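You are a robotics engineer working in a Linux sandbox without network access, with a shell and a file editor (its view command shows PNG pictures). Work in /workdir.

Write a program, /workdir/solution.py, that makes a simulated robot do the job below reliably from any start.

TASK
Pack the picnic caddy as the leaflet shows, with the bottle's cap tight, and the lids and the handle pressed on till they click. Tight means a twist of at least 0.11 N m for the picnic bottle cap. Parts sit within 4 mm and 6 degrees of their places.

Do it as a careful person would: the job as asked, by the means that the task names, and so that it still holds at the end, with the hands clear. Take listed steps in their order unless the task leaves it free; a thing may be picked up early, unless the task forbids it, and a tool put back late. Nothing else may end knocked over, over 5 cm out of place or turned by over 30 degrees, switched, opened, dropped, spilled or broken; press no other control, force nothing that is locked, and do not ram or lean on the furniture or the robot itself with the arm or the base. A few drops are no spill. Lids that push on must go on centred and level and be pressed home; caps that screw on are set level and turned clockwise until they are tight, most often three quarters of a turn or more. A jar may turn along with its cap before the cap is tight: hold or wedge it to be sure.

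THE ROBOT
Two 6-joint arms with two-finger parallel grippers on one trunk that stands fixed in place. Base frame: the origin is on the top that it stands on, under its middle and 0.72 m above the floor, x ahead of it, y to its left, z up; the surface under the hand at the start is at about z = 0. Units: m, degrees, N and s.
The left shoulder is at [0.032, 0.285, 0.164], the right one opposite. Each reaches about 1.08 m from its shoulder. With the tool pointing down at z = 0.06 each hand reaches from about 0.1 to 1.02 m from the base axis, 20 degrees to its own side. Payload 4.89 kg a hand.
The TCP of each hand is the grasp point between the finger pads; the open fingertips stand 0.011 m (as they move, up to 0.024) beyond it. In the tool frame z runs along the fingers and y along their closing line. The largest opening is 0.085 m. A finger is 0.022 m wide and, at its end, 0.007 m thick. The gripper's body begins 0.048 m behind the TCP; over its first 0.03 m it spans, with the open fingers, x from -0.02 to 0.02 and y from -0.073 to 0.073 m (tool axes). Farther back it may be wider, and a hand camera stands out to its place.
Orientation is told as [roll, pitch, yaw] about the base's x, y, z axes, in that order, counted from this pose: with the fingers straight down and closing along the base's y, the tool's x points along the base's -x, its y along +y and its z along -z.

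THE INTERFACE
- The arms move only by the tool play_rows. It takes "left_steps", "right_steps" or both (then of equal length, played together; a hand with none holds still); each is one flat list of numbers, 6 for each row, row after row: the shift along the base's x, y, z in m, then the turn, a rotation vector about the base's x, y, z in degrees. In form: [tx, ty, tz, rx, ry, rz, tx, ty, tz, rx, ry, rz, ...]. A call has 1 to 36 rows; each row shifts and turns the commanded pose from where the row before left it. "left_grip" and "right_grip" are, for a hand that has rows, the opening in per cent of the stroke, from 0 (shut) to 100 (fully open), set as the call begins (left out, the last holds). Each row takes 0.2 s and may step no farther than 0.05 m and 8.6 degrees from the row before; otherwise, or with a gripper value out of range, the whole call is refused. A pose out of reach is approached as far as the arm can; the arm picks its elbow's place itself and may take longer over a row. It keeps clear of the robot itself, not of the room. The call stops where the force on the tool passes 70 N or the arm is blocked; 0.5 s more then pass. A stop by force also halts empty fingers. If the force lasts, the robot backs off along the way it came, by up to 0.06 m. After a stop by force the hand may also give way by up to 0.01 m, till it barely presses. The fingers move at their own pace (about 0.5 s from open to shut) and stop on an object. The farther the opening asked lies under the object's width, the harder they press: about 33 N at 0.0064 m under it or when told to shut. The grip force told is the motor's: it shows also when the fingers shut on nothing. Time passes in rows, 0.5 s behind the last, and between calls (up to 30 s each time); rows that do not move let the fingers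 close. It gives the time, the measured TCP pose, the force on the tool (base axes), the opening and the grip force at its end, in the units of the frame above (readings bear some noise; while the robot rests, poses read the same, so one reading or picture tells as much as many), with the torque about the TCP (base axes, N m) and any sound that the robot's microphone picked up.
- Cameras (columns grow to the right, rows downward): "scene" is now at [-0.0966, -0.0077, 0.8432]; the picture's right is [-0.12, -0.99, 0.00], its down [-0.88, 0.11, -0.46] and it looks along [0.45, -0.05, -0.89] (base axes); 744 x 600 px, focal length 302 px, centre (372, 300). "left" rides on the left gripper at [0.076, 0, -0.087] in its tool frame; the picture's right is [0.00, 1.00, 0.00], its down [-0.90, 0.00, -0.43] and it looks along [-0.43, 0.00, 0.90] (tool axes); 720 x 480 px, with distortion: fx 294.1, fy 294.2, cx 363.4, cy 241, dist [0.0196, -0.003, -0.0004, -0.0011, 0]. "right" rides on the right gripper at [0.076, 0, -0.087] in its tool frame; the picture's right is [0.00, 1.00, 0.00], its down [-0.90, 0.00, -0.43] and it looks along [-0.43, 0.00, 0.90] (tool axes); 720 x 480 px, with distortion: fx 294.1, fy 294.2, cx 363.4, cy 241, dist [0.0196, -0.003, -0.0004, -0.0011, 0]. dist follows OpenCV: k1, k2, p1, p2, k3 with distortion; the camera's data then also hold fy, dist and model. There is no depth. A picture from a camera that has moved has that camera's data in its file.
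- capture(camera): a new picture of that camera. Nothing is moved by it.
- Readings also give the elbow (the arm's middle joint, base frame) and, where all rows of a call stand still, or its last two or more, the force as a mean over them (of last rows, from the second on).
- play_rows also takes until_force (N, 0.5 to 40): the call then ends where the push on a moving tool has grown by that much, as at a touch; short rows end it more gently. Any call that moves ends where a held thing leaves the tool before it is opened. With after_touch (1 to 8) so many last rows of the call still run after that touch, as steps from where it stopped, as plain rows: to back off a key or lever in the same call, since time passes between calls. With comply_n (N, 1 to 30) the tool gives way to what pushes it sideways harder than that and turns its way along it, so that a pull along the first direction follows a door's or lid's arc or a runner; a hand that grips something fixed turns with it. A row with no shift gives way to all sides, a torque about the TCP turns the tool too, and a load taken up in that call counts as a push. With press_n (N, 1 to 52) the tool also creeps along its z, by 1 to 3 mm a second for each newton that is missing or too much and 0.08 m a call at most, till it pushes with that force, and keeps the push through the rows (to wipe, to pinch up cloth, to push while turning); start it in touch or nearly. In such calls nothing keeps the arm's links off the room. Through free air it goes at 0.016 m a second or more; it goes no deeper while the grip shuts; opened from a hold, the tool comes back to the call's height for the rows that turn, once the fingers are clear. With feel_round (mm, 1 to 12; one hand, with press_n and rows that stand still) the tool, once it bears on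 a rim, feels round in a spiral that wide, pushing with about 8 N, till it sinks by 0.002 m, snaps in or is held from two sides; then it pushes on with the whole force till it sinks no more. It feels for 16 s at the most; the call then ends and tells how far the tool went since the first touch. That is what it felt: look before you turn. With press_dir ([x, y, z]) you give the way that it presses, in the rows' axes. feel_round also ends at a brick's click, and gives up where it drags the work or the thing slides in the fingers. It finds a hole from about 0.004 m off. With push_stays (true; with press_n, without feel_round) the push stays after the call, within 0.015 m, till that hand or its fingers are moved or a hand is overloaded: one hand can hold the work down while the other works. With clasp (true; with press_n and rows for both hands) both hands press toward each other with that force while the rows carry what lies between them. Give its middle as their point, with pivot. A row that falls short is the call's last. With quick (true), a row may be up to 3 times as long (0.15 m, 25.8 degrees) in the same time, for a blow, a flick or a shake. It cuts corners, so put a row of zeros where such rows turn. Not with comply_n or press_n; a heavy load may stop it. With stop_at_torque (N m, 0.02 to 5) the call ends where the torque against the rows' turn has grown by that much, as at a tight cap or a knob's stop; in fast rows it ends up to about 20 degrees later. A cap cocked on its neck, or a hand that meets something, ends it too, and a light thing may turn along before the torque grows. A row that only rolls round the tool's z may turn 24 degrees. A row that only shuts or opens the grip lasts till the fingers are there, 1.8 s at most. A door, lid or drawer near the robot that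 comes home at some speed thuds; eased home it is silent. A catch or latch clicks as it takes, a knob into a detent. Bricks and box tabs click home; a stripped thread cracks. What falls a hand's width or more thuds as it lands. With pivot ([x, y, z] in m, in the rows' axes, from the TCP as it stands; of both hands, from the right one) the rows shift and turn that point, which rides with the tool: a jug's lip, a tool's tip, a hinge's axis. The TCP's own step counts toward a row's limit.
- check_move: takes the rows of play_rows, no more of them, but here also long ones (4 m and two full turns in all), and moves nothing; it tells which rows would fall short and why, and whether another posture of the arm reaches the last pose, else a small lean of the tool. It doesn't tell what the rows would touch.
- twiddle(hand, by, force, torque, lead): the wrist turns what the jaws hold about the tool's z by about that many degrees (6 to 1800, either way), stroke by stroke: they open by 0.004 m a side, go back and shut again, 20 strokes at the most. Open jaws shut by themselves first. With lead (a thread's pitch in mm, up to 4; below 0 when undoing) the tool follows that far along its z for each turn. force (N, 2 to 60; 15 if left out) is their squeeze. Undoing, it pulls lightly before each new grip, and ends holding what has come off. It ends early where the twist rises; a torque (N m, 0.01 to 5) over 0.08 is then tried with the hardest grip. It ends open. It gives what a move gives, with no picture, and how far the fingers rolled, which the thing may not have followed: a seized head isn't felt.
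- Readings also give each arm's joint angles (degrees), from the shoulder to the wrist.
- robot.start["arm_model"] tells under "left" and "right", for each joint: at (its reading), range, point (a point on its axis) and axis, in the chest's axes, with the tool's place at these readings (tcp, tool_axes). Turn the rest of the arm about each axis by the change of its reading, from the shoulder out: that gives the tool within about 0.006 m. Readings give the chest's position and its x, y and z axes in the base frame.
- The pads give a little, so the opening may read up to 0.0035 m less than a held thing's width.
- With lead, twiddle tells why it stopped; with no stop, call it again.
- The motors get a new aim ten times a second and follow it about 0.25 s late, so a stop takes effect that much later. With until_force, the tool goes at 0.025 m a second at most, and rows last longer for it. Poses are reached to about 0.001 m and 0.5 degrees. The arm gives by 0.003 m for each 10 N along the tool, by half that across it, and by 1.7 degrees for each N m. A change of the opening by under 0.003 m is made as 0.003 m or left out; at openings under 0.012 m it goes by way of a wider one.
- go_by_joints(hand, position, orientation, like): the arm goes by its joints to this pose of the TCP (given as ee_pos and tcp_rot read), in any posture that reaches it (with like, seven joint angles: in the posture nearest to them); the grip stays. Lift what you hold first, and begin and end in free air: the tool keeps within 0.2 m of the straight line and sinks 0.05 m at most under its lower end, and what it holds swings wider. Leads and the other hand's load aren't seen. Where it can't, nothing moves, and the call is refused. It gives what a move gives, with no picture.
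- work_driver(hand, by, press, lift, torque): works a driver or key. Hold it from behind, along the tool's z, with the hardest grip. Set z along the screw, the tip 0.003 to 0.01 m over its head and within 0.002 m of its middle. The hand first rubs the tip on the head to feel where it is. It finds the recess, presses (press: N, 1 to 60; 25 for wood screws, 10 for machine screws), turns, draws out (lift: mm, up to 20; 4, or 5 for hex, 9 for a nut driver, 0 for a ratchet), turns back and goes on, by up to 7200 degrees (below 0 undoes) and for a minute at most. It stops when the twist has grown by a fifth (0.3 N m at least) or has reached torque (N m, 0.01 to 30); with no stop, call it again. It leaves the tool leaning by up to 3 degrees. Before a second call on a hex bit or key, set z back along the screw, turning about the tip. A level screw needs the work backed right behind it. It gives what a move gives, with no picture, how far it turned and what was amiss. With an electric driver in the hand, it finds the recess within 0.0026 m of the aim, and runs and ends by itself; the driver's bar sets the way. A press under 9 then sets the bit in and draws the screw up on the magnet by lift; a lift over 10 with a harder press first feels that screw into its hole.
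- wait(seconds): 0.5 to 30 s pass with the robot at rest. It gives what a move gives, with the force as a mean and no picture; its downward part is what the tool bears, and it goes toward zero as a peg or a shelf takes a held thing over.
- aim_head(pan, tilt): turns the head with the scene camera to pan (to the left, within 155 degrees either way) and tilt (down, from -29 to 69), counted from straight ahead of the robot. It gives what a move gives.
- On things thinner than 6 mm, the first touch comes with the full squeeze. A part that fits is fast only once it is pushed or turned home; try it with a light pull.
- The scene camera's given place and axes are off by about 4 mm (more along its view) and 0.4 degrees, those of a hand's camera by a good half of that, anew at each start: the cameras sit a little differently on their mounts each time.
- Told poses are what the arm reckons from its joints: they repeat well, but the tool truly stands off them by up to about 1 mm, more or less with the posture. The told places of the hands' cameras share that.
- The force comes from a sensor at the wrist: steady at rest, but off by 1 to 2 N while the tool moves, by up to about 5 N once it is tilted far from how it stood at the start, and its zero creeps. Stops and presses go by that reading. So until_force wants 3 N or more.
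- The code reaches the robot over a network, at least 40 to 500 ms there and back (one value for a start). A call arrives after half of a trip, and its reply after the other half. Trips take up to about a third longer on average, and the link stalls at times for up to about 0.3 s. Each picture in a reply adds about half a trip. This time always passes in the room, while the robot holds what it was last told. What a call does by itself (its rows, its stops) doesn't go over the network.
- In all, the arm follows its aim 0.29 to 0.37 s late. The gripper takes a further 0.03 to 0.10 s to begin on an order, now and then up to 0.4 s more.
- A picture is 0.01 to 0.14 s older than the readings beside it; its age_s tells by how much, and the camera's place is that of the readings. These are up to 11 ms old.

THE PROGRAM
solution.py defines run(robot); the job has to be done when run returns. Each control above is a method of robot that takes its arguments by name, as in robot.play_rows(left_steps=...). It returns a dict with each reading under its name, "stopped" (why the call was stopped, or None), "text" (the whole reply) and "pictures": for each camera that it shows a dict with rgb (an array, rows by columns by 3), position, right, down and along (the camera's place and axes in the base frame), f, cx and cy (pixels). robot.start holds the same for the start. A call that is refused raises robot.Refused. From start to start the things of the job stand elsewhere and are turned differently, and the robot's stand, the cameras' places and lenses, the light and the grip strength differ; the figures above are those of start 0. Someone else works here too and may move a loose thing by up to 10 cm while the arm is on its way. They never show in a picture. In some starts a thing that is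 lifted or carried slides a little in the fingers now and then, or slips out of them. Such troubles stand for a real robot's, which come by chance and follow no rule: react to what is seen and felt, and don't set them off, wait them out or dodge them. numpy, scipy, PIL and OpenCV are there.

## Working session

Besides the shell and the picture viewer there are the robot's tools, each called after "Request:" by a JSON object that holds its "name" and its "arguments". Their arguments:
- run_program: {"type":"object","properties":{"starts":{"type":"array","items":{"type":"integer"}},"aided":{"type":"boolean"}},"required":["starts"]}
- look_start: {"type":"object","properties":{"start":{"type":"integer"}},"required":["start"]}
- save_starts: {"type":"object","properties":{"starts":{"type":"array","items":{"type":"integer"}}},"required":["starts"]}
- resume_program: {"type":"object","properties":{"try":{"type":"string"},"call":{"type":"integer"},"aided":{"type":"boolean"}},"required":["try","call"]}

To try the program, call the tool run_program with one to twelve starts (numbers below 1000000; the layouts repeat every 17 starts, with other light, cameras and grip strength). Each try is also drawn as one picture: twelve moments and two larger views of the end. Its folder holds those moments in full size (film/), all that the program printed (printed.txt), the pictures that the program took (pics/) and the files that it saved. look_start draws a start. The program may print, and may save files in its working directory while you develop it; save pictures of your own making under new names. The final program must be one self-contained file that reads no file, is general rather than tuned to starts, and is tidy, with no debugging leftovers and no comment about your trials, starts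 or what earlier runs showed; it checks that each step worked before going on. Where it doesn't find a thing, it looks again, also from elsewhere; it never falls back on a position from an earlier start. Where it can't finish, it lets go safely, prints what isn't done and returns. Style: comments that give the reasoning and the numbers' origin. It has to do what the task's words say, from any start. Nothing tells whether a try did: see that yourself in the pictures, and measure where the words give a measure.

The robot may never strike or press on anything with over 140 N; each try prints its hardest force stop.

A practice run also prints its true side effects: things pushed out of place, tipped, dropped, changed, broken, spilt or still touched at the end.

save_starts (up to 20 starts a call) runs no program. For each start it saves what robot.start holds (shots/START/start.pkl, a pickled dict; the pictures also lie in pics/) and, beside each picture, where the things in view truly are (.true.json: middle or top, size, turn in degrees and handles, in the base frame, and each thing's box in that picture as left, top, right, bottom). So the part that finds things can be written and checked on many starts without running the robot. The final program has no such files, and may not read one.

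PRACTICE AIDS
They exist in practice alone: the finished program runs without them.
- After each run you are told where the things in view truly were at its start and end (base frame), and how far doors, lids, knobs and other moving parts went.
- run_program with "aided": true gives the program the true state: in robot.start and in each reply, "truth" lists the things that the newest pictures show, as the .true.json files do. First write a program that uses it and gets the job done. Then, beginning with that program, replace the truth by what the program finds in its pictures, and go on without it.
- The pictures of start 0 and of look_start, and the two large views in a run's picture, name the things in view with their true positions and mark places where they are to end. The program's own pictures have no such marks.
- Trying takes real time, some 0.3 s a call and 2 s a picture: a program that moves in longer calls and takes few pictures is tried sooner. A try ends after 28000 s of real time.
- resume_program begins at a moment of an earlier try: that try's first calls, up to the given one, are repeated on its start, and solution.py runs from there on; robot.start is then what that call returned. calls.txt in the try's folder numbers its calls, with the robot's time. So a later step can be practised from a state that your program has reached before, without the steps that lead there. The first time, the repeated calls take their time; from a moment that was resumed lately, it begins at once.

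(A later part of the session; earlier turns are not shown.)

```bash
cd /workdir && cat src/00_head.py src/10_kin.py src/20_parts.py
```

```text
"""Pack the picnic caddy as its leaflet shows."""
import collections
import copy
import functools
import itertools

import cv2
import numpy as np
from scipy.spatial.transform import Rotation

MM = 0.001


# ======================================================================================
# Arm geometry
# ======================================================================================
# Lengths are read off robot.start["arm_model"]. They are given for the right arm; the left
# one is its mirror image in y and has the same joint readings. Angles are in degrees.
ARM_BASE = np.array([0.06, -0.42, 0.164])  # where the first two joint axes cross
UPPER_ARM, FOREARM = 0.425, 0.392
SHOULDER_OUT, ELBOW_BACK, WRIST_OUT = 0.138, 0.131, 0.127  # steps along the second joint's axis
WRIST_DROP, WRIST_TO_TCP = 0.100, 0.2422
# The told ranges less a few degrees; the elbow and the fifth joint are also kept away from
# the stretched postures, in which the arm could not follow straight rows.
JOINT_LOW = np.array([-160.0, -80.0, 14.0, -55.0, 15.0, -171.0])
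JOINT_HIGH = np.array([160.0, 105.0, 160.0, 260.0, 165.0, 171.0])
HANDS = ("left", "right")
OTHER = {"left": "right", "right": "left"}
MIRROR = {"left": np.array([1.0, -1.0, 1.0]), "right": np.ones(3)}
UP = np.array([0.0, 0.0, 1.0])
TOOL_DOWN = np.diag([-1.0, 1.0, -1.0])  # the tool's axes at roll = pitch = yaw = 0
STROKE = 0.085
CAMERA_PLACE = np.array([0.076, 0.0, -0.087])  # in the tool's frame


def rot_z(degrees):
    return Rotation.from_euler("z", degrees, degrees=True).as_matrix()


def rot_y(degrees):
    return Rotation.from_euler("y", degrees, degrees=True).as_matrix()


def frame(position=(0, 0, 0), axes=np.eye(3)):
    """A pose as a 4 x 4 matrix."""
    pose = np.eye(4)
    pose[:3, :3], pose[:3, 3] = axes, position
    return pose


def shifted(pose, shift):
    """The pose moved along the base's axes."""
    return frame(pose[:3, 3] + shift, pose[:3, :3])


def apply(pose, points):
    return np.asarray(points) @ pose[:3, :3].T + pose[:3, 3]


def yaw_of(pose):
    return np.degrees(np.arctan2(pose[1, 0], pose[0, 0]))


def lean_of(pose):
    """Angle between a part's axis and the vertical."""
    return np.degrees(np.arccos(np.clip(pose[2, 2], -1, 1)))


def is_level(pose):
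    """Whether a part stands on one of its ends."""
    return not 5 < lean_of(pose) < 175


def wrap(degrees):
    return (degrees + 180.0) % 360.0 - 180.0


def unit(vectors):
    return vectors / np.maximum(np.linalg.norm(vectors, axis=-1, keepdims=True), 1e-12)


def arm_chain(hand, joints):
    """For rows of joint angles: the tool poses, and the links as capsules (ends, radii)."""
    q = np.radians(np.atleast_2d(joints))
    sin, cos = np.sin(q), np.cos(q)
    zero = np.zeros(len(q))
    ahead = np.stack([cos[:, 0], sin[:, 0], zero], 1)
    side = np.stack([-sin[:, 0], cos[:, 0], zero], 1)

    def leaning(angle):
        return np.sin(angle)[:, None] * ahead + np.cos(angle)[:, None] * UP

    base = ARM_BASE + 0 * ahead
    shoulder = base + SHOULDER_OUT * side
    elbow = shoulder + UPPER_ARM * leaning(q[:, 1])
    forearm = elbow - ELBOW_BACK * side
    wrist1 = forearm + FOREARM * leaning(q[:, 1] + q[:, 2])
    wrist2 = wrist1 + WRIST_OUT * side
    pitch = q[:, 1] + q[:, 2] - q[:, 3]
    out = leaning(pitch + np.pi / 2)
    wrist3 = wrist2 + WRIST_DROP * out
    z = -sin[:, 4:5] * leaning(pitch) + cos[:, 4:5] * side
    x = -cos[:, 5:6] * out - sin[:, 5:6] * np.cross(z, out)
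    mirror = MIRROR[hand]
    poses = np.tile(np.eye(4), (len(q), 1, 1))
    poses[:, :3, :3] = np.stack([x, np.cross(z, x), z], 2) * mirror[:, None] * mirror
    poses[:, :3, 3] = (wrist3 + WRIST_TO_TCP * z) * mirror
    links = [(base - 0.16 * UP, base + 0.01 * UP), (base, shoulder + 0.012 * side), (shoulder, elbow),
             (elbow + 0.02 * side, forearm), (forearm, wrist1 + 0.04 * (wrist1 - forearm)), (wrist1, wrist2),
             (wrist2 - 0.02 * out, wrist3), (wrist3 - 0.02 * z, wrist3 + 0.13 * z)]
    return poses, np.array(links).transpose(2, 0, 1, 3) * mirror


# Radii of the links in arm_chain's order (column, shoulder, upper arm, elbow, forearm and the
# three wrist housings), measured by touch and by where check_move draws the line. The two long
# links are solid some 20 mm farther out than they look, and the forearm past its end as well.
LINK_RADII = np.array([0.076, 0.070, 0.076, 0.070, 0.056, 0.044, 0.044, 0.040])


def solve_joints(hand, poses):
    """Joint angles (elbow up) for tool poses, and whether each is within reach and range."""
    poses = np.reshape(poses, (-1, 4, 4))
    mirror = MIRROR[hand]
    x, z = poses[:, :3, 0] * mirror, poses[:, :3, 2] * mirror
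    wrist3 = poses[:, :3, 3] * mirror - WRIST_TO_TCP * z - ARM_BASE
    offset = SHOULDER_OUT - ELBOW_BACK + WRIST_OUT
    radius = np.hypot(wrist3[:, 0], wrist3[:, 1])
    q1 = np.arctan2(wrist3[:, 1], wrist3[:, 0]) - np.arcsin(offset / np.maximum(radius, offset))
    ahead = np.stack([np.cos(q1), np.sin(q1), 0 * q1], 1)
    side = np.cross(UP, ahead)
    q5 = np.arccos(np.clip((z * side).sum(1), -1, 1))
    pitch = np.arctan2(-(z * ahead).sum(1), -z[:, 2])
    out = np.cos(pitch)[:, None] * ahead - np.sin(pitch)[:, None] * UP
    wrist2 = wrist3 - WRIST_DROP * out
    far, high = (wrist2 * ahead).sum(1), wrist2[:, 2]
    bend = (far ** 2 + high ** 2 - UPPER_ARM ** 2 - FOREARM ** 2) / (2 * UPPER_ARM * FOREARM)
    q3 = np.arccos(np.clip(bend, -1, 1))
    q2 = np.arctan2(far, high) - np.arctan2(FOREARM * np.sin(q3), UPPER_ARM + FOREARM * np.cos(q3))
    q6 = np.arctan2(-(x * np.cross(z, out)).sum(1), -(x * out).sum(1))
    joints = np.degrees(np.stack([q1, q2, q3, q2 + q3 - pitch, q5, q6], 1))
    joints[:, 0] = wrap(joints[:, 0])
    # Close to the first joint's axis a short step of the tool asks for a wide swing of the arm.
    reachable = (radius > offset + 0.03) & ((joints > JOINT_LOW) & (joints < JOINT_HIGH)).all(1)
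    return joints, reachable


def tip_reach(opening):
    """How far the fingertips stand beyond the TCP. They swing on 57.5 mm links, which gives
    the told 11 mm when open and 24 mm when shut."""
    return np.sqrt(0.0575 ** 2 - (0.037 - (STROKE - opening) / 2) ** 2) - 0.033


# ======================================================================================
# The things of the job
# ======================================================================================
class Solid:
    """A round or a square solid, given by sections (half x, half y, height) and its y, in mm."""

    def __init__(self, is_round, sections, y=0.0):
        self.is_round, self.offset = is_round, np.array([0, y * MM, 0])
        self.half_x, self.half_y, self.z = np.array(sections, float).T * MM

    def distance(self, points):
        x, y, z = np.moveaxis(points - self.offset, -1, 0)
        half_x = np.interp(z, self.z, self.half_x)
        if self.is_round:
            beyond = [np.hypot(x, y) - half_x]
        else:
            beyond = [abs(x) - half_x, abs(y) - np.interp(z, self.z, self.half_y)]
        beyond = np.array(beyond + [np.maximum(self.z[0] - z, z - self.z[-1])])
        return np.linalg.norm(np.maximum(beyond, 0), axis=0) + np.minimum(beyond.max(0), 0)

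    def skin(self):
        """Points on the solid's sides, at most 12 mm apart in height."""
        z = np.linspace(self.z[0], self.z[-1], int(np.ptp(self.z) / 0.012) + 2)
        angles = np.radians(np.arange(0, 360, 22.5))
        ring = np.stack([np.cos(angles), np.sin(angles)], 1)
        if not self.is_round:
            ring /= abs(ring).max(1, keepdims=True)
        half = np.stack([np.interp(z, self.z, self.half_x), np.interp(z, self.z, self.half_y)], 1)
        return np.c_[(half[:, None] * ring).reshape(-1, 2), np.repeat(z, len(ring))] + self.offset


class Loop:
    """A round bar bent to a rectangle with round corners, upright along x. The sizes (mm) are
    those of the bar's middle line, and the bar's radius."""

    is_round = False

    def __init__(self, half_x, bottom, top, corner, radius):
        self.middle, self.corner, self.radius = (bottom + top) / 2 * MM * UP, corner * MM, radius * MM
        self.inner = np.array([half_x - corner, (top - bottom) / 2 - corner]) * MM
        self.z = np.array([bottom - radius, top + radius]) * MM
        angles = np.radians(np.arange(5, 366, 10))
        out = np.stack([np.cos(angles), np.sin(angles)], 1)
        arcs = self.inner * np.sign(out) + self.corner * out
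        run = np.r_[0, np.cumsum(np.linalg.norm(np.diff(arcs, axis=0), axis=1))]
        x, z = (np.interp(np.arange(40) / 40 * run[-1], run, values) for values in arcs.T)
        self.line = np.stack([x, 0 * x, z], 1) + self.middle
        self.tangents = unit(np.roll(self.line, -1, axis=0) - np.roll(self.line, 1, axis=0))

    def distance(self, points):
        beyond = abs(points - self.middle)[..., ::2] - self.inner
        aside = np.linalg.norm(np.maximum(beyond, 0), axis=-1) + np.minimum(beyond.max(-1), 0) - self.corner
        return np.hypot(aside, points[..., 1]) - self.radius

    def skin(self):
        across = np.array([0.0, 1.0, 0.0])
        return np.vstack([self.line + self.radius * out for out in (across, -across, np.cross(across, self.tangents))])


def lathe(*profile):
    return Solid(True, [(radius, radius, z) for radius, z in profile])


def block(half_x, half_y, bottom, top):
    return Solid(False, [(half_x, half_y, bottom), (half_x, half_y, top)])


# Shapes in mm, measured in close pictures. A thing's origin is the middle of its foot; flat
# parts are wide along their x.
SHAPES = {
    "caddy": [block(120, 80, 0, 36)],
    "bottle": [lathe((27.9, 0), (27.9, 120), (15.8, 145), (15.8, 166))],
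    "cap": [lathe((20.5, 0), (20.5, 20.5))],
    "beaker": [lathe((23.5, 0), (23.5, 30)), lathe((27.2, 30), (27.2, 67))],
    "small tub": [lathe((21.2, 0), (21.2, 49.5))],
    "medium tub": [lathe((24.2, 0), (24.2, 59.5))],
    "large tub": [lathe((27.2, 0), (27.2, 69.5))],
    "small lid": [lathe((24.2, 0), (24.2, 13))],
    "medium lid": [lathe((27.2, 0), (27.2, 13))],
    "large lid": [lathe((30.2, 0), (30.2, 13))],
    "fork": [Solid(False, [(6, 2.5, 0), (6, 2.5, 70), (4, 2, 94), (12, 2, 104), (10.7, 1.2, 136)])],
    "spoon": [Solid(False, [(6, 2.5, 0), (6, 2.5, 70), (4, 2, 98)]),
              Solid(False, [(4, 0.5, 98), (11, 0.5, 105), (14, 0.5, 117), (11, 0.5, 130), (4, 0.5, 137)], y=-3)],
    "handle": [block(14, 3.5, 0, 152), block(21, 12, 26, 30), Loop(44, 158, 195, 12, 5.5)],
    "rack": [block(27, 16, 0, 29)],  # the wood round one flat part's slot
    "leaflet": [Solid(False, [(210, 96.5, 0), (210, 3, 265)])],
    "gift box": [block(125, 85, 0, 210)],
    "wall": [block(10, 1500, 0, 1500)],
    "next bench": [block(600, 300, 0, 300)],  # beside the table, with cartons on it
    "shroud": [block(220, 180, -500, 176)],  # all that a caddy may fill after it was moved by 10 cm
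}
SIZES = ("small", "medium", "large")
TUBS = tuple(size + " tub" for size in SIZES)
LIDS = tuple(size + " lid" for size in SIZES)
FLAT = ("fork", "spoon", "handle")
ENDS_ALIKE = ("cap",) + TUBS + LIDS  # their outline does not tell which end is the open one
PARTS = ["bottle", "cap", "beaker", "beaker", "spoon", "fork", *TUBS, *LIDS, "handle"]  # in the leaflet's order

# The caddy's x runs to the right of the leaflet's view from above, its y to the back.
# Wells are (x, y, radius) and slots (x, y, half x, half y), measured on the caddy's top.
WELLS = {"bottle": (-80, 40, 29.0), "beaker": (80, 40, 24.4), "small tub": (-80, -43, 22.1),
         "medium tub": (0, -43, 25.1), "large tub": (80, -43, 28.1)}
SLOTS = {"fork": (-22, 50, 6.5, 3.03), "spoon": (22, 50, 6.5, 3.03), "handle": (0, 0, 15.5, 4.35)}
CADDY_TOP, WELL_FLOOR = 0.036, 0.006


class Thing:
    def __init__(self, kind, pose):
        self.kind, self.pose, self.shape = kind, pose, SHAPES[kind]
        self.is_round = self.shape[0].is_round
        self.height = self.shape[-1].z[-1]
        self.skin = np.vstack([solid.skin() for solid in self.shape])
        self.bound = np.linalg.norm(self.skin - self.height / 2 * UP, axis=1).max()

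    @property
    def middle(self):
        return apply(self.pose, self.height / 2 * UP)

    def distance(self, points, far=0.1):
        """Signed distance of points from the thing; beyond far it is not worked out."""
        result = np.full(points.shape[:-1], far)
        near = ((points - self.middle) ** 2).sum(-1) < (self.bound + far) ** 2
        if near.any():
            local = (points[near] - self.pose[:3, 3]) @ self.pose[:3, :3]
            result[near] = np.min([solid.distance(local) for solid in self.shape], 0)
        return result
```

```bash
cd /workdir && cat src/30_room.py src/40_plan.py
```

```text
# ======================================================================================
# Clearance and paths
# ======================================================================================
def box_points(x, y, z):
    """Points on the surface of a box (ranges in m), at most 14 mm apart."""
    axes = [np.linspace(low, high, int((high - low) / 0.014) + 2) for low, high in (x, y, z)]
    grid = np.stack(np.meshgrid(*axes), -1).reshape(-1, 3)
    return grid[((grid == grid.min(0)) | (grid == grid.max(0))).any(1)]


def gripper_boxes(opening):
    """The gripper as boxes in the tool's frame: those of the two pads, then all the others.
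    The task's figures are completed by pictures of one hand taken with the other."""
    face, tip = opening / 2, tip_reach(opening)
    span = 0.063 + 0.012 * opening / STROKE

    def both_sides(x, y, z):
        return [(x, y, z), (x, (-y[1], -y[0]), z)]

    pads = (both_sides((-0.011, 0.011), (face, face + 0.007), (tip - 0.006, tip))
            + both_sides((-0.011, 0.011), (face, face + 0.013), (tip - 0.038, tip - 0.006)))
    rest = both_sides((-0.02, 0.02), (face, face + 0.033), (tip - 0.062, tip - 0.038))  # knuckles
    rest += [((-0.02, 0.02), (-span, span), (-0.09, tip - 0.062)),  # links and palm
             ((0.065, 0.105), (-0.021, 0.021), (-0.117, -0.078)),  # camera
             ((-0.058, -0.03), (-0.017, 0.017), (-0.122, -0.082))]  # box across from the camera
    return pads, rest


@functools.lru_cache(maxsize=64)
def gripper_points(opening):
    return [np.vstack([box_points(*box) for box in boxes]) for boxes in gripper_boxes(opening)]


def along_links(links):
    """Middles and radii of balls that fill an arm's links, from the shoulder on."""
    counts = {1: 5, 2: 10, 3: 5, 4: 11, 5: 5, 6: 4, 7: 6}  # enough for a ball every 40 to 50 mm
    index = np.repeat(list(counts), list(counts.values()))
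    share = np.concatenate([np.linspace(0, 1, n) for n in counts.values()])[:, None]
    return links[:, index, 0] * (1 - share) + links[:, index, 1] * share, LINK_RADII[index], index


def capsule_distance(points, ends, radius):
    """Distance of points (N x P x 3) from a capsule, or from one capsule for each N."""
    start, axis = ends[..., None, 0, :], ends[..., None, 1, :] - ends[..., None, 0, :]
    offset = points - start
    share = np.clip((offset * axis).sum(-1) / (axis * axis).sum(-1), 0, 1)
    return np.linalg.norm(offset - share[..., None] * axis, axis=-1) - radius


# The robot's own head post as capsules: foot, bracket, pole and head.
POST = [(np.array(ends), radius) for ends, radius in (
    ([[0, 0, 0], [0, 0, 0.04]], 0.052), ([[-0.12, 0, 0.09], [0.05, 0, 0.09]], 0.033),
    ([[-0.012, 0, 0.1], [-0.165, 0, 0.79]], 0.022), ([[-0.17, 0, 0.85], [-0.12, 0, 0.85]], 0.09))]


def arm_capsules(hand, joints):
    """An idle arm as capsules; fat ones stand for its gripper and camera."""
    poses, links = arm_chain(hand, joints)
    gripper = [([[0, -0.045, -0.06], [0, 0.045, -0.06]], 0.04), ([[0, -0.04, 0], [0, 0.04, 0]], 0.025),
               ([[-0.04, 0, -0.1], [0.085, 0, -0.1]], 0.033)]
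    return list(zip(links[0], LINK_RADII)) + [(apply(poses[0], ends), radius) for ends, radius in gripper]


def carried(poses, points):
    """Points of the tool's frame in the base frame, for each of the poses."""
    return points @ poses[:, :3, :3].transpose(0, 2, 1) + poses[:, None, :3, 3]


class Sweep:
    """Judges postures of one arm: with this opening and load, among these things and capsules."""

    # What the models may be off by: the pads are known best, the arms' housings worst.
    HAND_DOUBT, ARM_DOUBT, ROBOT_DOUBT = 0.003, 0.008, 0.012
    AMPLE = 0.025  # more room than this earns nothing
    CRUISE = 0.09  # hands and loads cross over the tallest tub, in case someone has moved it

    def __init__(self, hand, things, capsules, opening=STROKE, load=None):
        self.hand, self.things, self.capsules, self.load = hand, things, capsules, load
        self.pads, self.body = gripper_points(round(opening, 3))

    def slack(self, joints):
        """Spare room (N x 5) of the pads, the rest of the hand, the arm and the load among the
        things, and of all these against the robot itself."""
        poses, links = arm_chain(self.hand, joints)
        balls, radii, index = along_links(links)
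        pads, body = carried(poses, self.pads), carried(poses, self.body)
        load = pads if self.load is None else carried(poses, self.load)
        groups = [(pads, 0.0), (body, self.HAND_DOUBT), (balls, radii + self.ARM_DOUBT), (load, 0.0)]
        slack = np.full((len(poses), 5), self.AMPLE)
        for column, (points, size) in enumerate(groups):
            for thing in self.things:
                gaps = thing.distance(points, np.max(size) + self.AMPLE) - size
                slack[:, column] = np.minimum(slack[:, column], gaps.min(1))
        for column in (1, 2):
            points, size = groups[column]
            slack[:, column] = np.minimum(slack[:, column], (points[..., 2] - size).min(1))
        # Pads and loads work right at the table, so for them it only counts once they are in it.
        for column in (0, 3):
            lowest = groups[column][0][..., 2].min(1)
            slack[:, column] = np.where(lowest < 0.0015, lowest - 0.0015, slack[:, column])
        hand = np.concatenate([pads[:, ::3], body[:, ::2], load[:, ::5]], 1)
        points = np.concatenate([hand, balls], 1)
        sizes = np.r_[np.zeros(hand.shape[1]), radii]
        gaps = [(capsule_distance(points, *capsule) - sizes).min(1) for capsule in self.capsules]
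        outer = np.r_[np.ones(hand.shape[1], bool), index >= 6]  # what can meet the arm's own links
        for link in range(3):
            gaps.append((capsule_distance(points[:, outer], links[:, link], LINK_RADII[link]) - sizes[outer]).min(1))
        gaps.append(capsule_distance(hand, links[:, 4], LINK_RADII[4]).min(1))
        slack[:, 4] = np.minimum(np.min(gaps, 0) - self.ROBOT_DOUBT, self.AMPLE)
        return slack

    def strain(self, joints):
        """For each posture 0 with ample room, growing as it shrinks, infinite with none."""
        slack = self.slack(joints)
        return np.where(slack.min(1) > 0, ((1 - slack / self.AMPLE) ** 2).sum(1), np.inf)

    def route(self, start, goal, vias=()):
        """A path of joint angles from start to goal, or None: straight up, across by the joints
        and straight down. Low ones are preferred, since a load then has least to fall."""
        ends = arm_chain(self.hand, [start, goal])[0]
        hanging = np.vstack([self.pads, self.body] + ([] if self.load is None else [self.load]))
        lowest = self.CRUISE + (ends[:, 2, 3] - carried(ends, hanging)[..., 2].min(1)).max()
        least = np.minimum(self.slack([start, goal]).min(0), 0) - 0.001  # it may begin in a tight spot
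        for via in [()] + [(joints,) for joints in vias]:
            best, best_cost = None, np.inf
            for height in max(lowest, ends[:, 2, 3].min()) + np.arange(0, 0.42, 0.05):
                (up, up_ok), (down, down_ok) = (solve_joints(self.hand, upright_line(end, height)) for end in ends)
                if not (up_ok[1:].all() and down_ok[1:].all()):
                    break
                up[0], down[0] = start, goal
                path = fine_path(self.hand, np.vstack([up, *via, down[::-1]]))
                cost = len(path) / 100
                if cost > best_cost:
                    break
                slack = self.slack(path)
                cost += ((1 - slack / self.AMPLE) ** 2).sum() / 20
                if cost < best_cost and (slack > least).all():
                    best, best_cost = path, cost
            if best is not None:
                return best
        return None


def upright_line(pose, height):
    """Poses from this one straight up to that height."""
    rise = max(height - pose[2, 3], 0.0)
    return np.array([shifted(pose, step * UP) for step in np.linspace(0, rise, int(np.ceil(rise / 0.03)) + 1)])


def fine_path(hand, corners):
    """Joint angles along straight lines between the corners, so close together that the tool
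    and the wrist step by about 15 mm or 5 degrees at most."""
    poses, links = arm_chain(hand, corners)
    path = [corners[0]]
    for i, (start, end) in enumerate(itertools.pairwise(corners)):
        swing = np.radians(abs(end - start)[0]) * np.linalg.norm(links[i:i + 2, 7, 0] - links[0, 0, 1], axis=1).max()
        shift = np.linalg.norm(poses[i + 1, :3, 3] - poses[i, :3, 3])
        count = int(np.ceil(max(max(swing, shift) / 0.015, abs(end - start).max() / 5, 1)))
        path.extend(np.linspace(start, end, count + 1)[1:])


def posture(hand_turn, reach, height, roll=0.0):
    """Joint angles with the first and the last joint as given and the tool pointing down, so far
    out from the arm's base and so high."""
    offset = SHOULDER_OUT - ELBOW_BACK + WRIST_OUT
    joints = solve_joints("right", frame([ARM_BASE[0] + reach, ARM_BASE[1] + offset, height], TOOL_DOWN))[0][0]
    joints[0], joints[5] = hand_turn, roll
    return joints


# ======================================================================================
# Choosing a hand and a grip
# ======================================================================================
class Grip:
    """A way to hold a part: where it is so wide (mm), with the tool's axis meeting the part's so
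    high up (mm) and so deep behind the fingertips (mm). The tool leans about its closing line
    (above 0: the camera's side sinks) and may be twisted about its own axis."""

    def __init__(self, width, height, deep, lean, spins, cost=0.0, room=22, twist=0):
        self.width, self.height, self.lean, self.spins, self.twist = width * MM, height * MM, lean, spins, twist
        self.cost = cost
        self.approach = min(self.width + room * MM, STROKE)
        self.release = min(self.width + 0.012, self.approach)
        self.ahead = tip_reach(self.width - 0.002) - deep * MM  # from the TCP to where the axes meet
        self.by_edges = spins is BY_EDGES

    def tool(self, spin):
        """The tool's pose in the part's frame."""
        axes = rot_z(spin) @ rot_y(-self.lean) @ TOOL_DOWN @ rot_z(self.twist)
        return frame(self.height * UP - self.ahead * axes[:, 2], axes)


ALL_ROUND, BY_FACES, BY_EDGES = np.arange(0, 360, 10), (0, 180), (90, 270)


def both_ways(leans):
    """The leans to either side, each with the size of its cosine and its sine."""
    return [(lean, abs(np.cos(np.radians(lean))), abs(np.sin(np.radians(lean))))
            for lean in sorted({*leans, *(-lean for lean in leans)})]


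def top_grips(width, low, leans, spins=ALL_ROUND, cost=0.0):
    """Grips with the lowest corner of the 22 mm wide pads so high on the part."""
    return [Grip(width, low + 8 * cos + 11 * sin, 8, lean, spins, cost) for lean, cos, sin in both_ways(leans)]


def edge_grips(width, height, leans, past):
    """Grips on the edges of a flat part that lies on the table; the pads reach so far past its middle."""
    return [Grip(width, height, (past - 11 * cos) / sin, lean, BY_EDGES, 3, room=14)
            for lean, cos, sin in both_ways(leans)]


# Parts are taken near their top, so that the pads stay over the caddy when they are home. Grips
# that lean by 30 degrees or more also serve to stand a part up that lies on its side.
GRIPS = {
    "bottle": top_grips(32, 147, (0, 20, 40)) + top_grips(56, 88, (30, 45, 60), cost=0.5),
    "cap": top_grips(41, 5, (0, 15, 30, 45)),
    "beaker": top_grips(54, 46, (0, 20, 32, 45, 60)),
    "small tub": top_grips(42, 36, (0, 20, 32, 45, 60)),
    "medium tub": top_grips(48, 42, (0, 20, 32, 45, 60)),
    "large tub": top_grips(54, 50, (0, 20, 32, 45, 60)),
    "small lid": top_grips(49, 3, (0, 15, 30, 45)),
    "medium lid": top_grips(55, 3, (0, 15, 30, 45)),
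    "large lid": top_grips(61, 3, (0, 15, 30, 45)),
    "fork": top_grips(4, 108, (0, 10, 20, 30), BY_FACES) + edge_grips(12, 50, (40, 50, 60), 0.8),
    "spoon": top_grips(6, 106, (0, 10, 20, 30), BY_FACES) + edge_grips(12, 50, (40, 50, 60), 0.8),
    "handle": top_grips(11.5, 184, (0, 10, 20, 30), BY_FACES) + edge_grips(28, 112, (40, 50, 60), 5),
}


def any_grips(part):
    """Many more grips, for a part that has fallen and lies close to other things or on its head:
    all along it, from either end, with little room beside the pads, and across its two ends."""
    leans, length = (45, 68, 90, 112, 135), part.height / MM
    if part.kind == "handle":
        return [grip for height in (50, 80, 110, 135) for grip in edge_grips(28, height, leans, 5)]
    if not part.is_round:
        return [grip for height in (10, 33, 56) for grip in edge_grips(12, height, leans, 0.8)]
    width = 2 * part.shape[-1].half_x.max() / MM
    stations = {"bottle": [(56, 15), (56, 45), (56, 75), (56, 104), (32, 160)], "beaker": [(47, 8), (54, 38), (54, 60)]}
    stations = stations.get(part.kind, [(width, height) for height in (-3.5, length / 2, length + 3.5)])
    grips = [Grip(width, height, 8, lean, ALL_ROUND, room=10) for width, height in stations
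             for lean, _, _ in both_ways(leans) if 0 < height < length or (height > 0) == (abs(lean) < 90)]
    return grips + [Grip(length, length / 2, 8, lean, ALL_ROUND, room=10, twist=90) for lean in (90, -90) if length < 75]


HOVER = 0.055  # over a grip: the fingertips clear the part by 30 mm and the camera sees all of it


class Plan:
    """One hand's tool poses at the part and at its goal, and the paths that lead there."""

    def __init__(self, part, hand, grip, pick, place, cost):
        self.part, self.hand, self.grip, self.pick, self.place, self.cost = part, hand, grip, pick, place, cost
        self.park = self.approach = self.onward = None  # filled in by find_paths

    def is_like(self, other):
        """Whether both bring the same hand from nearly the same side."""
        return self.hand == other.hand and abs(self.pick - other.pick)[:3, :3].max() < 0.4


def pose_strain(hand, things, capsules, poses, stages):
    """The worst strain of each tool pose over stages of (height above it, opening)."""
    # The hand comes and goes straight from above: it has to point down, with its closing line within
    # 21 degrees of level. Plumb is best, and the camera sees more when its side sinks than when it rises.
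    camera_side, closing, pointing = poses[:, 2, :3].T
    leaning = np.degrees(np.arccos(np.clip(-pointing, -1, 1))) / np.where(camera_side < 0, 50, 36)
    worst = np.where((pointing < -0.45) & (abs(closing) < 0.36), 0.0, np.inf)
    for rise, opening in stages:
        live = np.flatnonzero(np.isfinite(worst))
        if len(live) == 0:
            break
        joints, reachable = solve_joints(hand, [shifted(pose, rise * UP) for pose in poses[live]])
        worst[live[~reachable]] = np.inf
        if reachable.any():
            strain = Sweep(hand, things, capsules, opening).strain(joints[reachable])
            # Spare range on every joint leaves room for the corrections that a close look asks for.
            spare = np.minimum(joints - JOINT_LOW, JOINT_HIGH - joints)[reachable].min(1)
            worst[live[reachable]] = np.maximum(worst[live[reachable]], strain + np.maximum(1 - spare / 12, 0))
    return worst + leaning


def foot_is_hidden(part, tool, things):
    """Whether the camera of a hand that holds a flat part cannot see the edges of its foot."""
    stem = part.shape[0]
    edges = np.array([[1, 0, 0], [-1, 0, 0]]) * stem.half_x[0]
    return hidden(apply(part.pose, edges), apply(tool, CAMERA_PLACE), things + [part]).all()


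def transfer_plans(things, part, goal, rise, choices=None):
    """The ways to take the part to the goal pose, which it enters from so high above, with one
    of the choices of grip."""
    others = [thing for thing in things if thing is not part]
    plans = []
    for hand, grip in itertools.product(HANDS, choices or GRIPS[part.kind]):
        tools = np.array([grip.tool(spin) for spin in grip.spins])
        picks, places = part.pose @ tools, goal @ tools
        fixed = POST + arm_capsules(OTHER[hand], np.zeros(6))[:1]  # of the other arm, just its column
        pick_strain = pose_strain(hand, others, fixed, picks, [(0, grip.approach), (0, grip.width), (HOVER, STROKE)])
        if np.isinf(pick_strain).all():
            continue
        place_strain = pose_strain(hand, others, fixed, places, [(0, grip.release), (rise, grip.width)])
        if part.is_round:  # its turn about its own axis is free, so each end takes its best
            pairs = itertools.product(spread_best(pick_strain), spread_best(place_strain))
        else:  # the slots leave half a millimetre, so the foot has to be steered by sight
            pairs = zip(range(len(tools)), range(len(tools)))
            waiting = Thing(part.kind, shifted(goal, rise * UP))
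            place_strain += [1.5 * foot_is_hidden(waiting, waiting.pose @ tool, others) for tool in tools]
        for i, j in pairs:
            # A short reach makes for a stiff and true arm, and leaves the other one in peace.
            reach = sum(np.linalg.norm(pose[:2, 3] - (ARM_BASE * MIRROR[hand])[:2]) for pose in (picks[i], places[j]))
            cost = pick_strain[i] + place_strain[j] + grip.cost + reach
            plans.append(Plan(part, hand, grip, picks[i], places[j], cost))
    return [plan for plan in plans if np.isfinite(plan.cost)]


def smoothed(strain):
    """The strain of each spin with a little of its neighbours', which favours the middle of a free range."""
    return strain + 0.1 * sum(np.roll(np.minimum(strain, 4), step) for step in (-2, -1, 1, 2))


def spread_best(strain):
    """The best of 36 spins, and the best that is at least 60 degrees from it."""
    score = smoothed(strain)
    first = score.argmin()
    far = abs(wrap(10.0 * (np.arange(len(score)) - first))) >= 60
    return first, np.where(far, score, np.inf).argmin()


PARK_REACH, PARK_HEIGHT = 0.2, 0.7  # an idle hand waits folded up, above the other arm's wrist
DETOURS = [posture(turn, reach, height) for reach, height in ((0.4, 0.45), (0.25, 0.6)) for turn in (0, 40, -40)]


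def find_paths(plan, things, joints, rise):
    """Fills in the path that takes the other arm out of the way, the one to the hover over the
    part and the one from the part to its goal. Tells whether there are such paths."""
    part, hand, idle, grip = plan.part, plan.hand, OTHER[plan.hand], plan.grip
    others = [thing for thing in things if thing is not part]
    stops = [shifted(plan.pick, HOVER * UP), plan.pick, shifted(plan.place, rise * UP), plan.place]
    stops = solve_joints(hand, stops)[0]
    load = apply(np.linalg.inv(plan.pick) @ part.pose, part.skin)
    turn, roll = joints[idle][[0, 5]]
    parks = [posture(to, PARK_REACH, PARK_HEIGHT, roll) for to in np.r_[turn, np.arange(-110, 50, 15)]]
    costs = [Sweep(hand, [], arm_capsules(idle, park), grip.approach).strain(stops).max()
             + Sweep(idle, things, POST).strain([park])[0] + abs(park[0] - turn) / 400
             + max(park[0] + 20, 0) / 100 for park in parks]  # turned outward it is least in the way
    for index in np.argsort(costs)[:4]:
        if np.isinf(costs[index]):
            break
        capsules = POST + arm_capsules(idle, parks[index])
        plan.park = Sweep(idle, things, POST + arm_capsules(hand, joints[hand])).route(joints[idle], parks[index])
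        if plan.park is None:
            continue
        plan.approach = Sweep(hand, things, capsules).route(joints[hand], stops[0], DETOURS)
        if plan.approach is None:
            continue
        carry = Sweep(hand, others, capsules, grip.width, load).route(stops[0], stops[2], DETOURS)
        if carry is not None:
            plan.onward = np.vstack([stops[1], carry, stops[3]])
            return True
    return False
```

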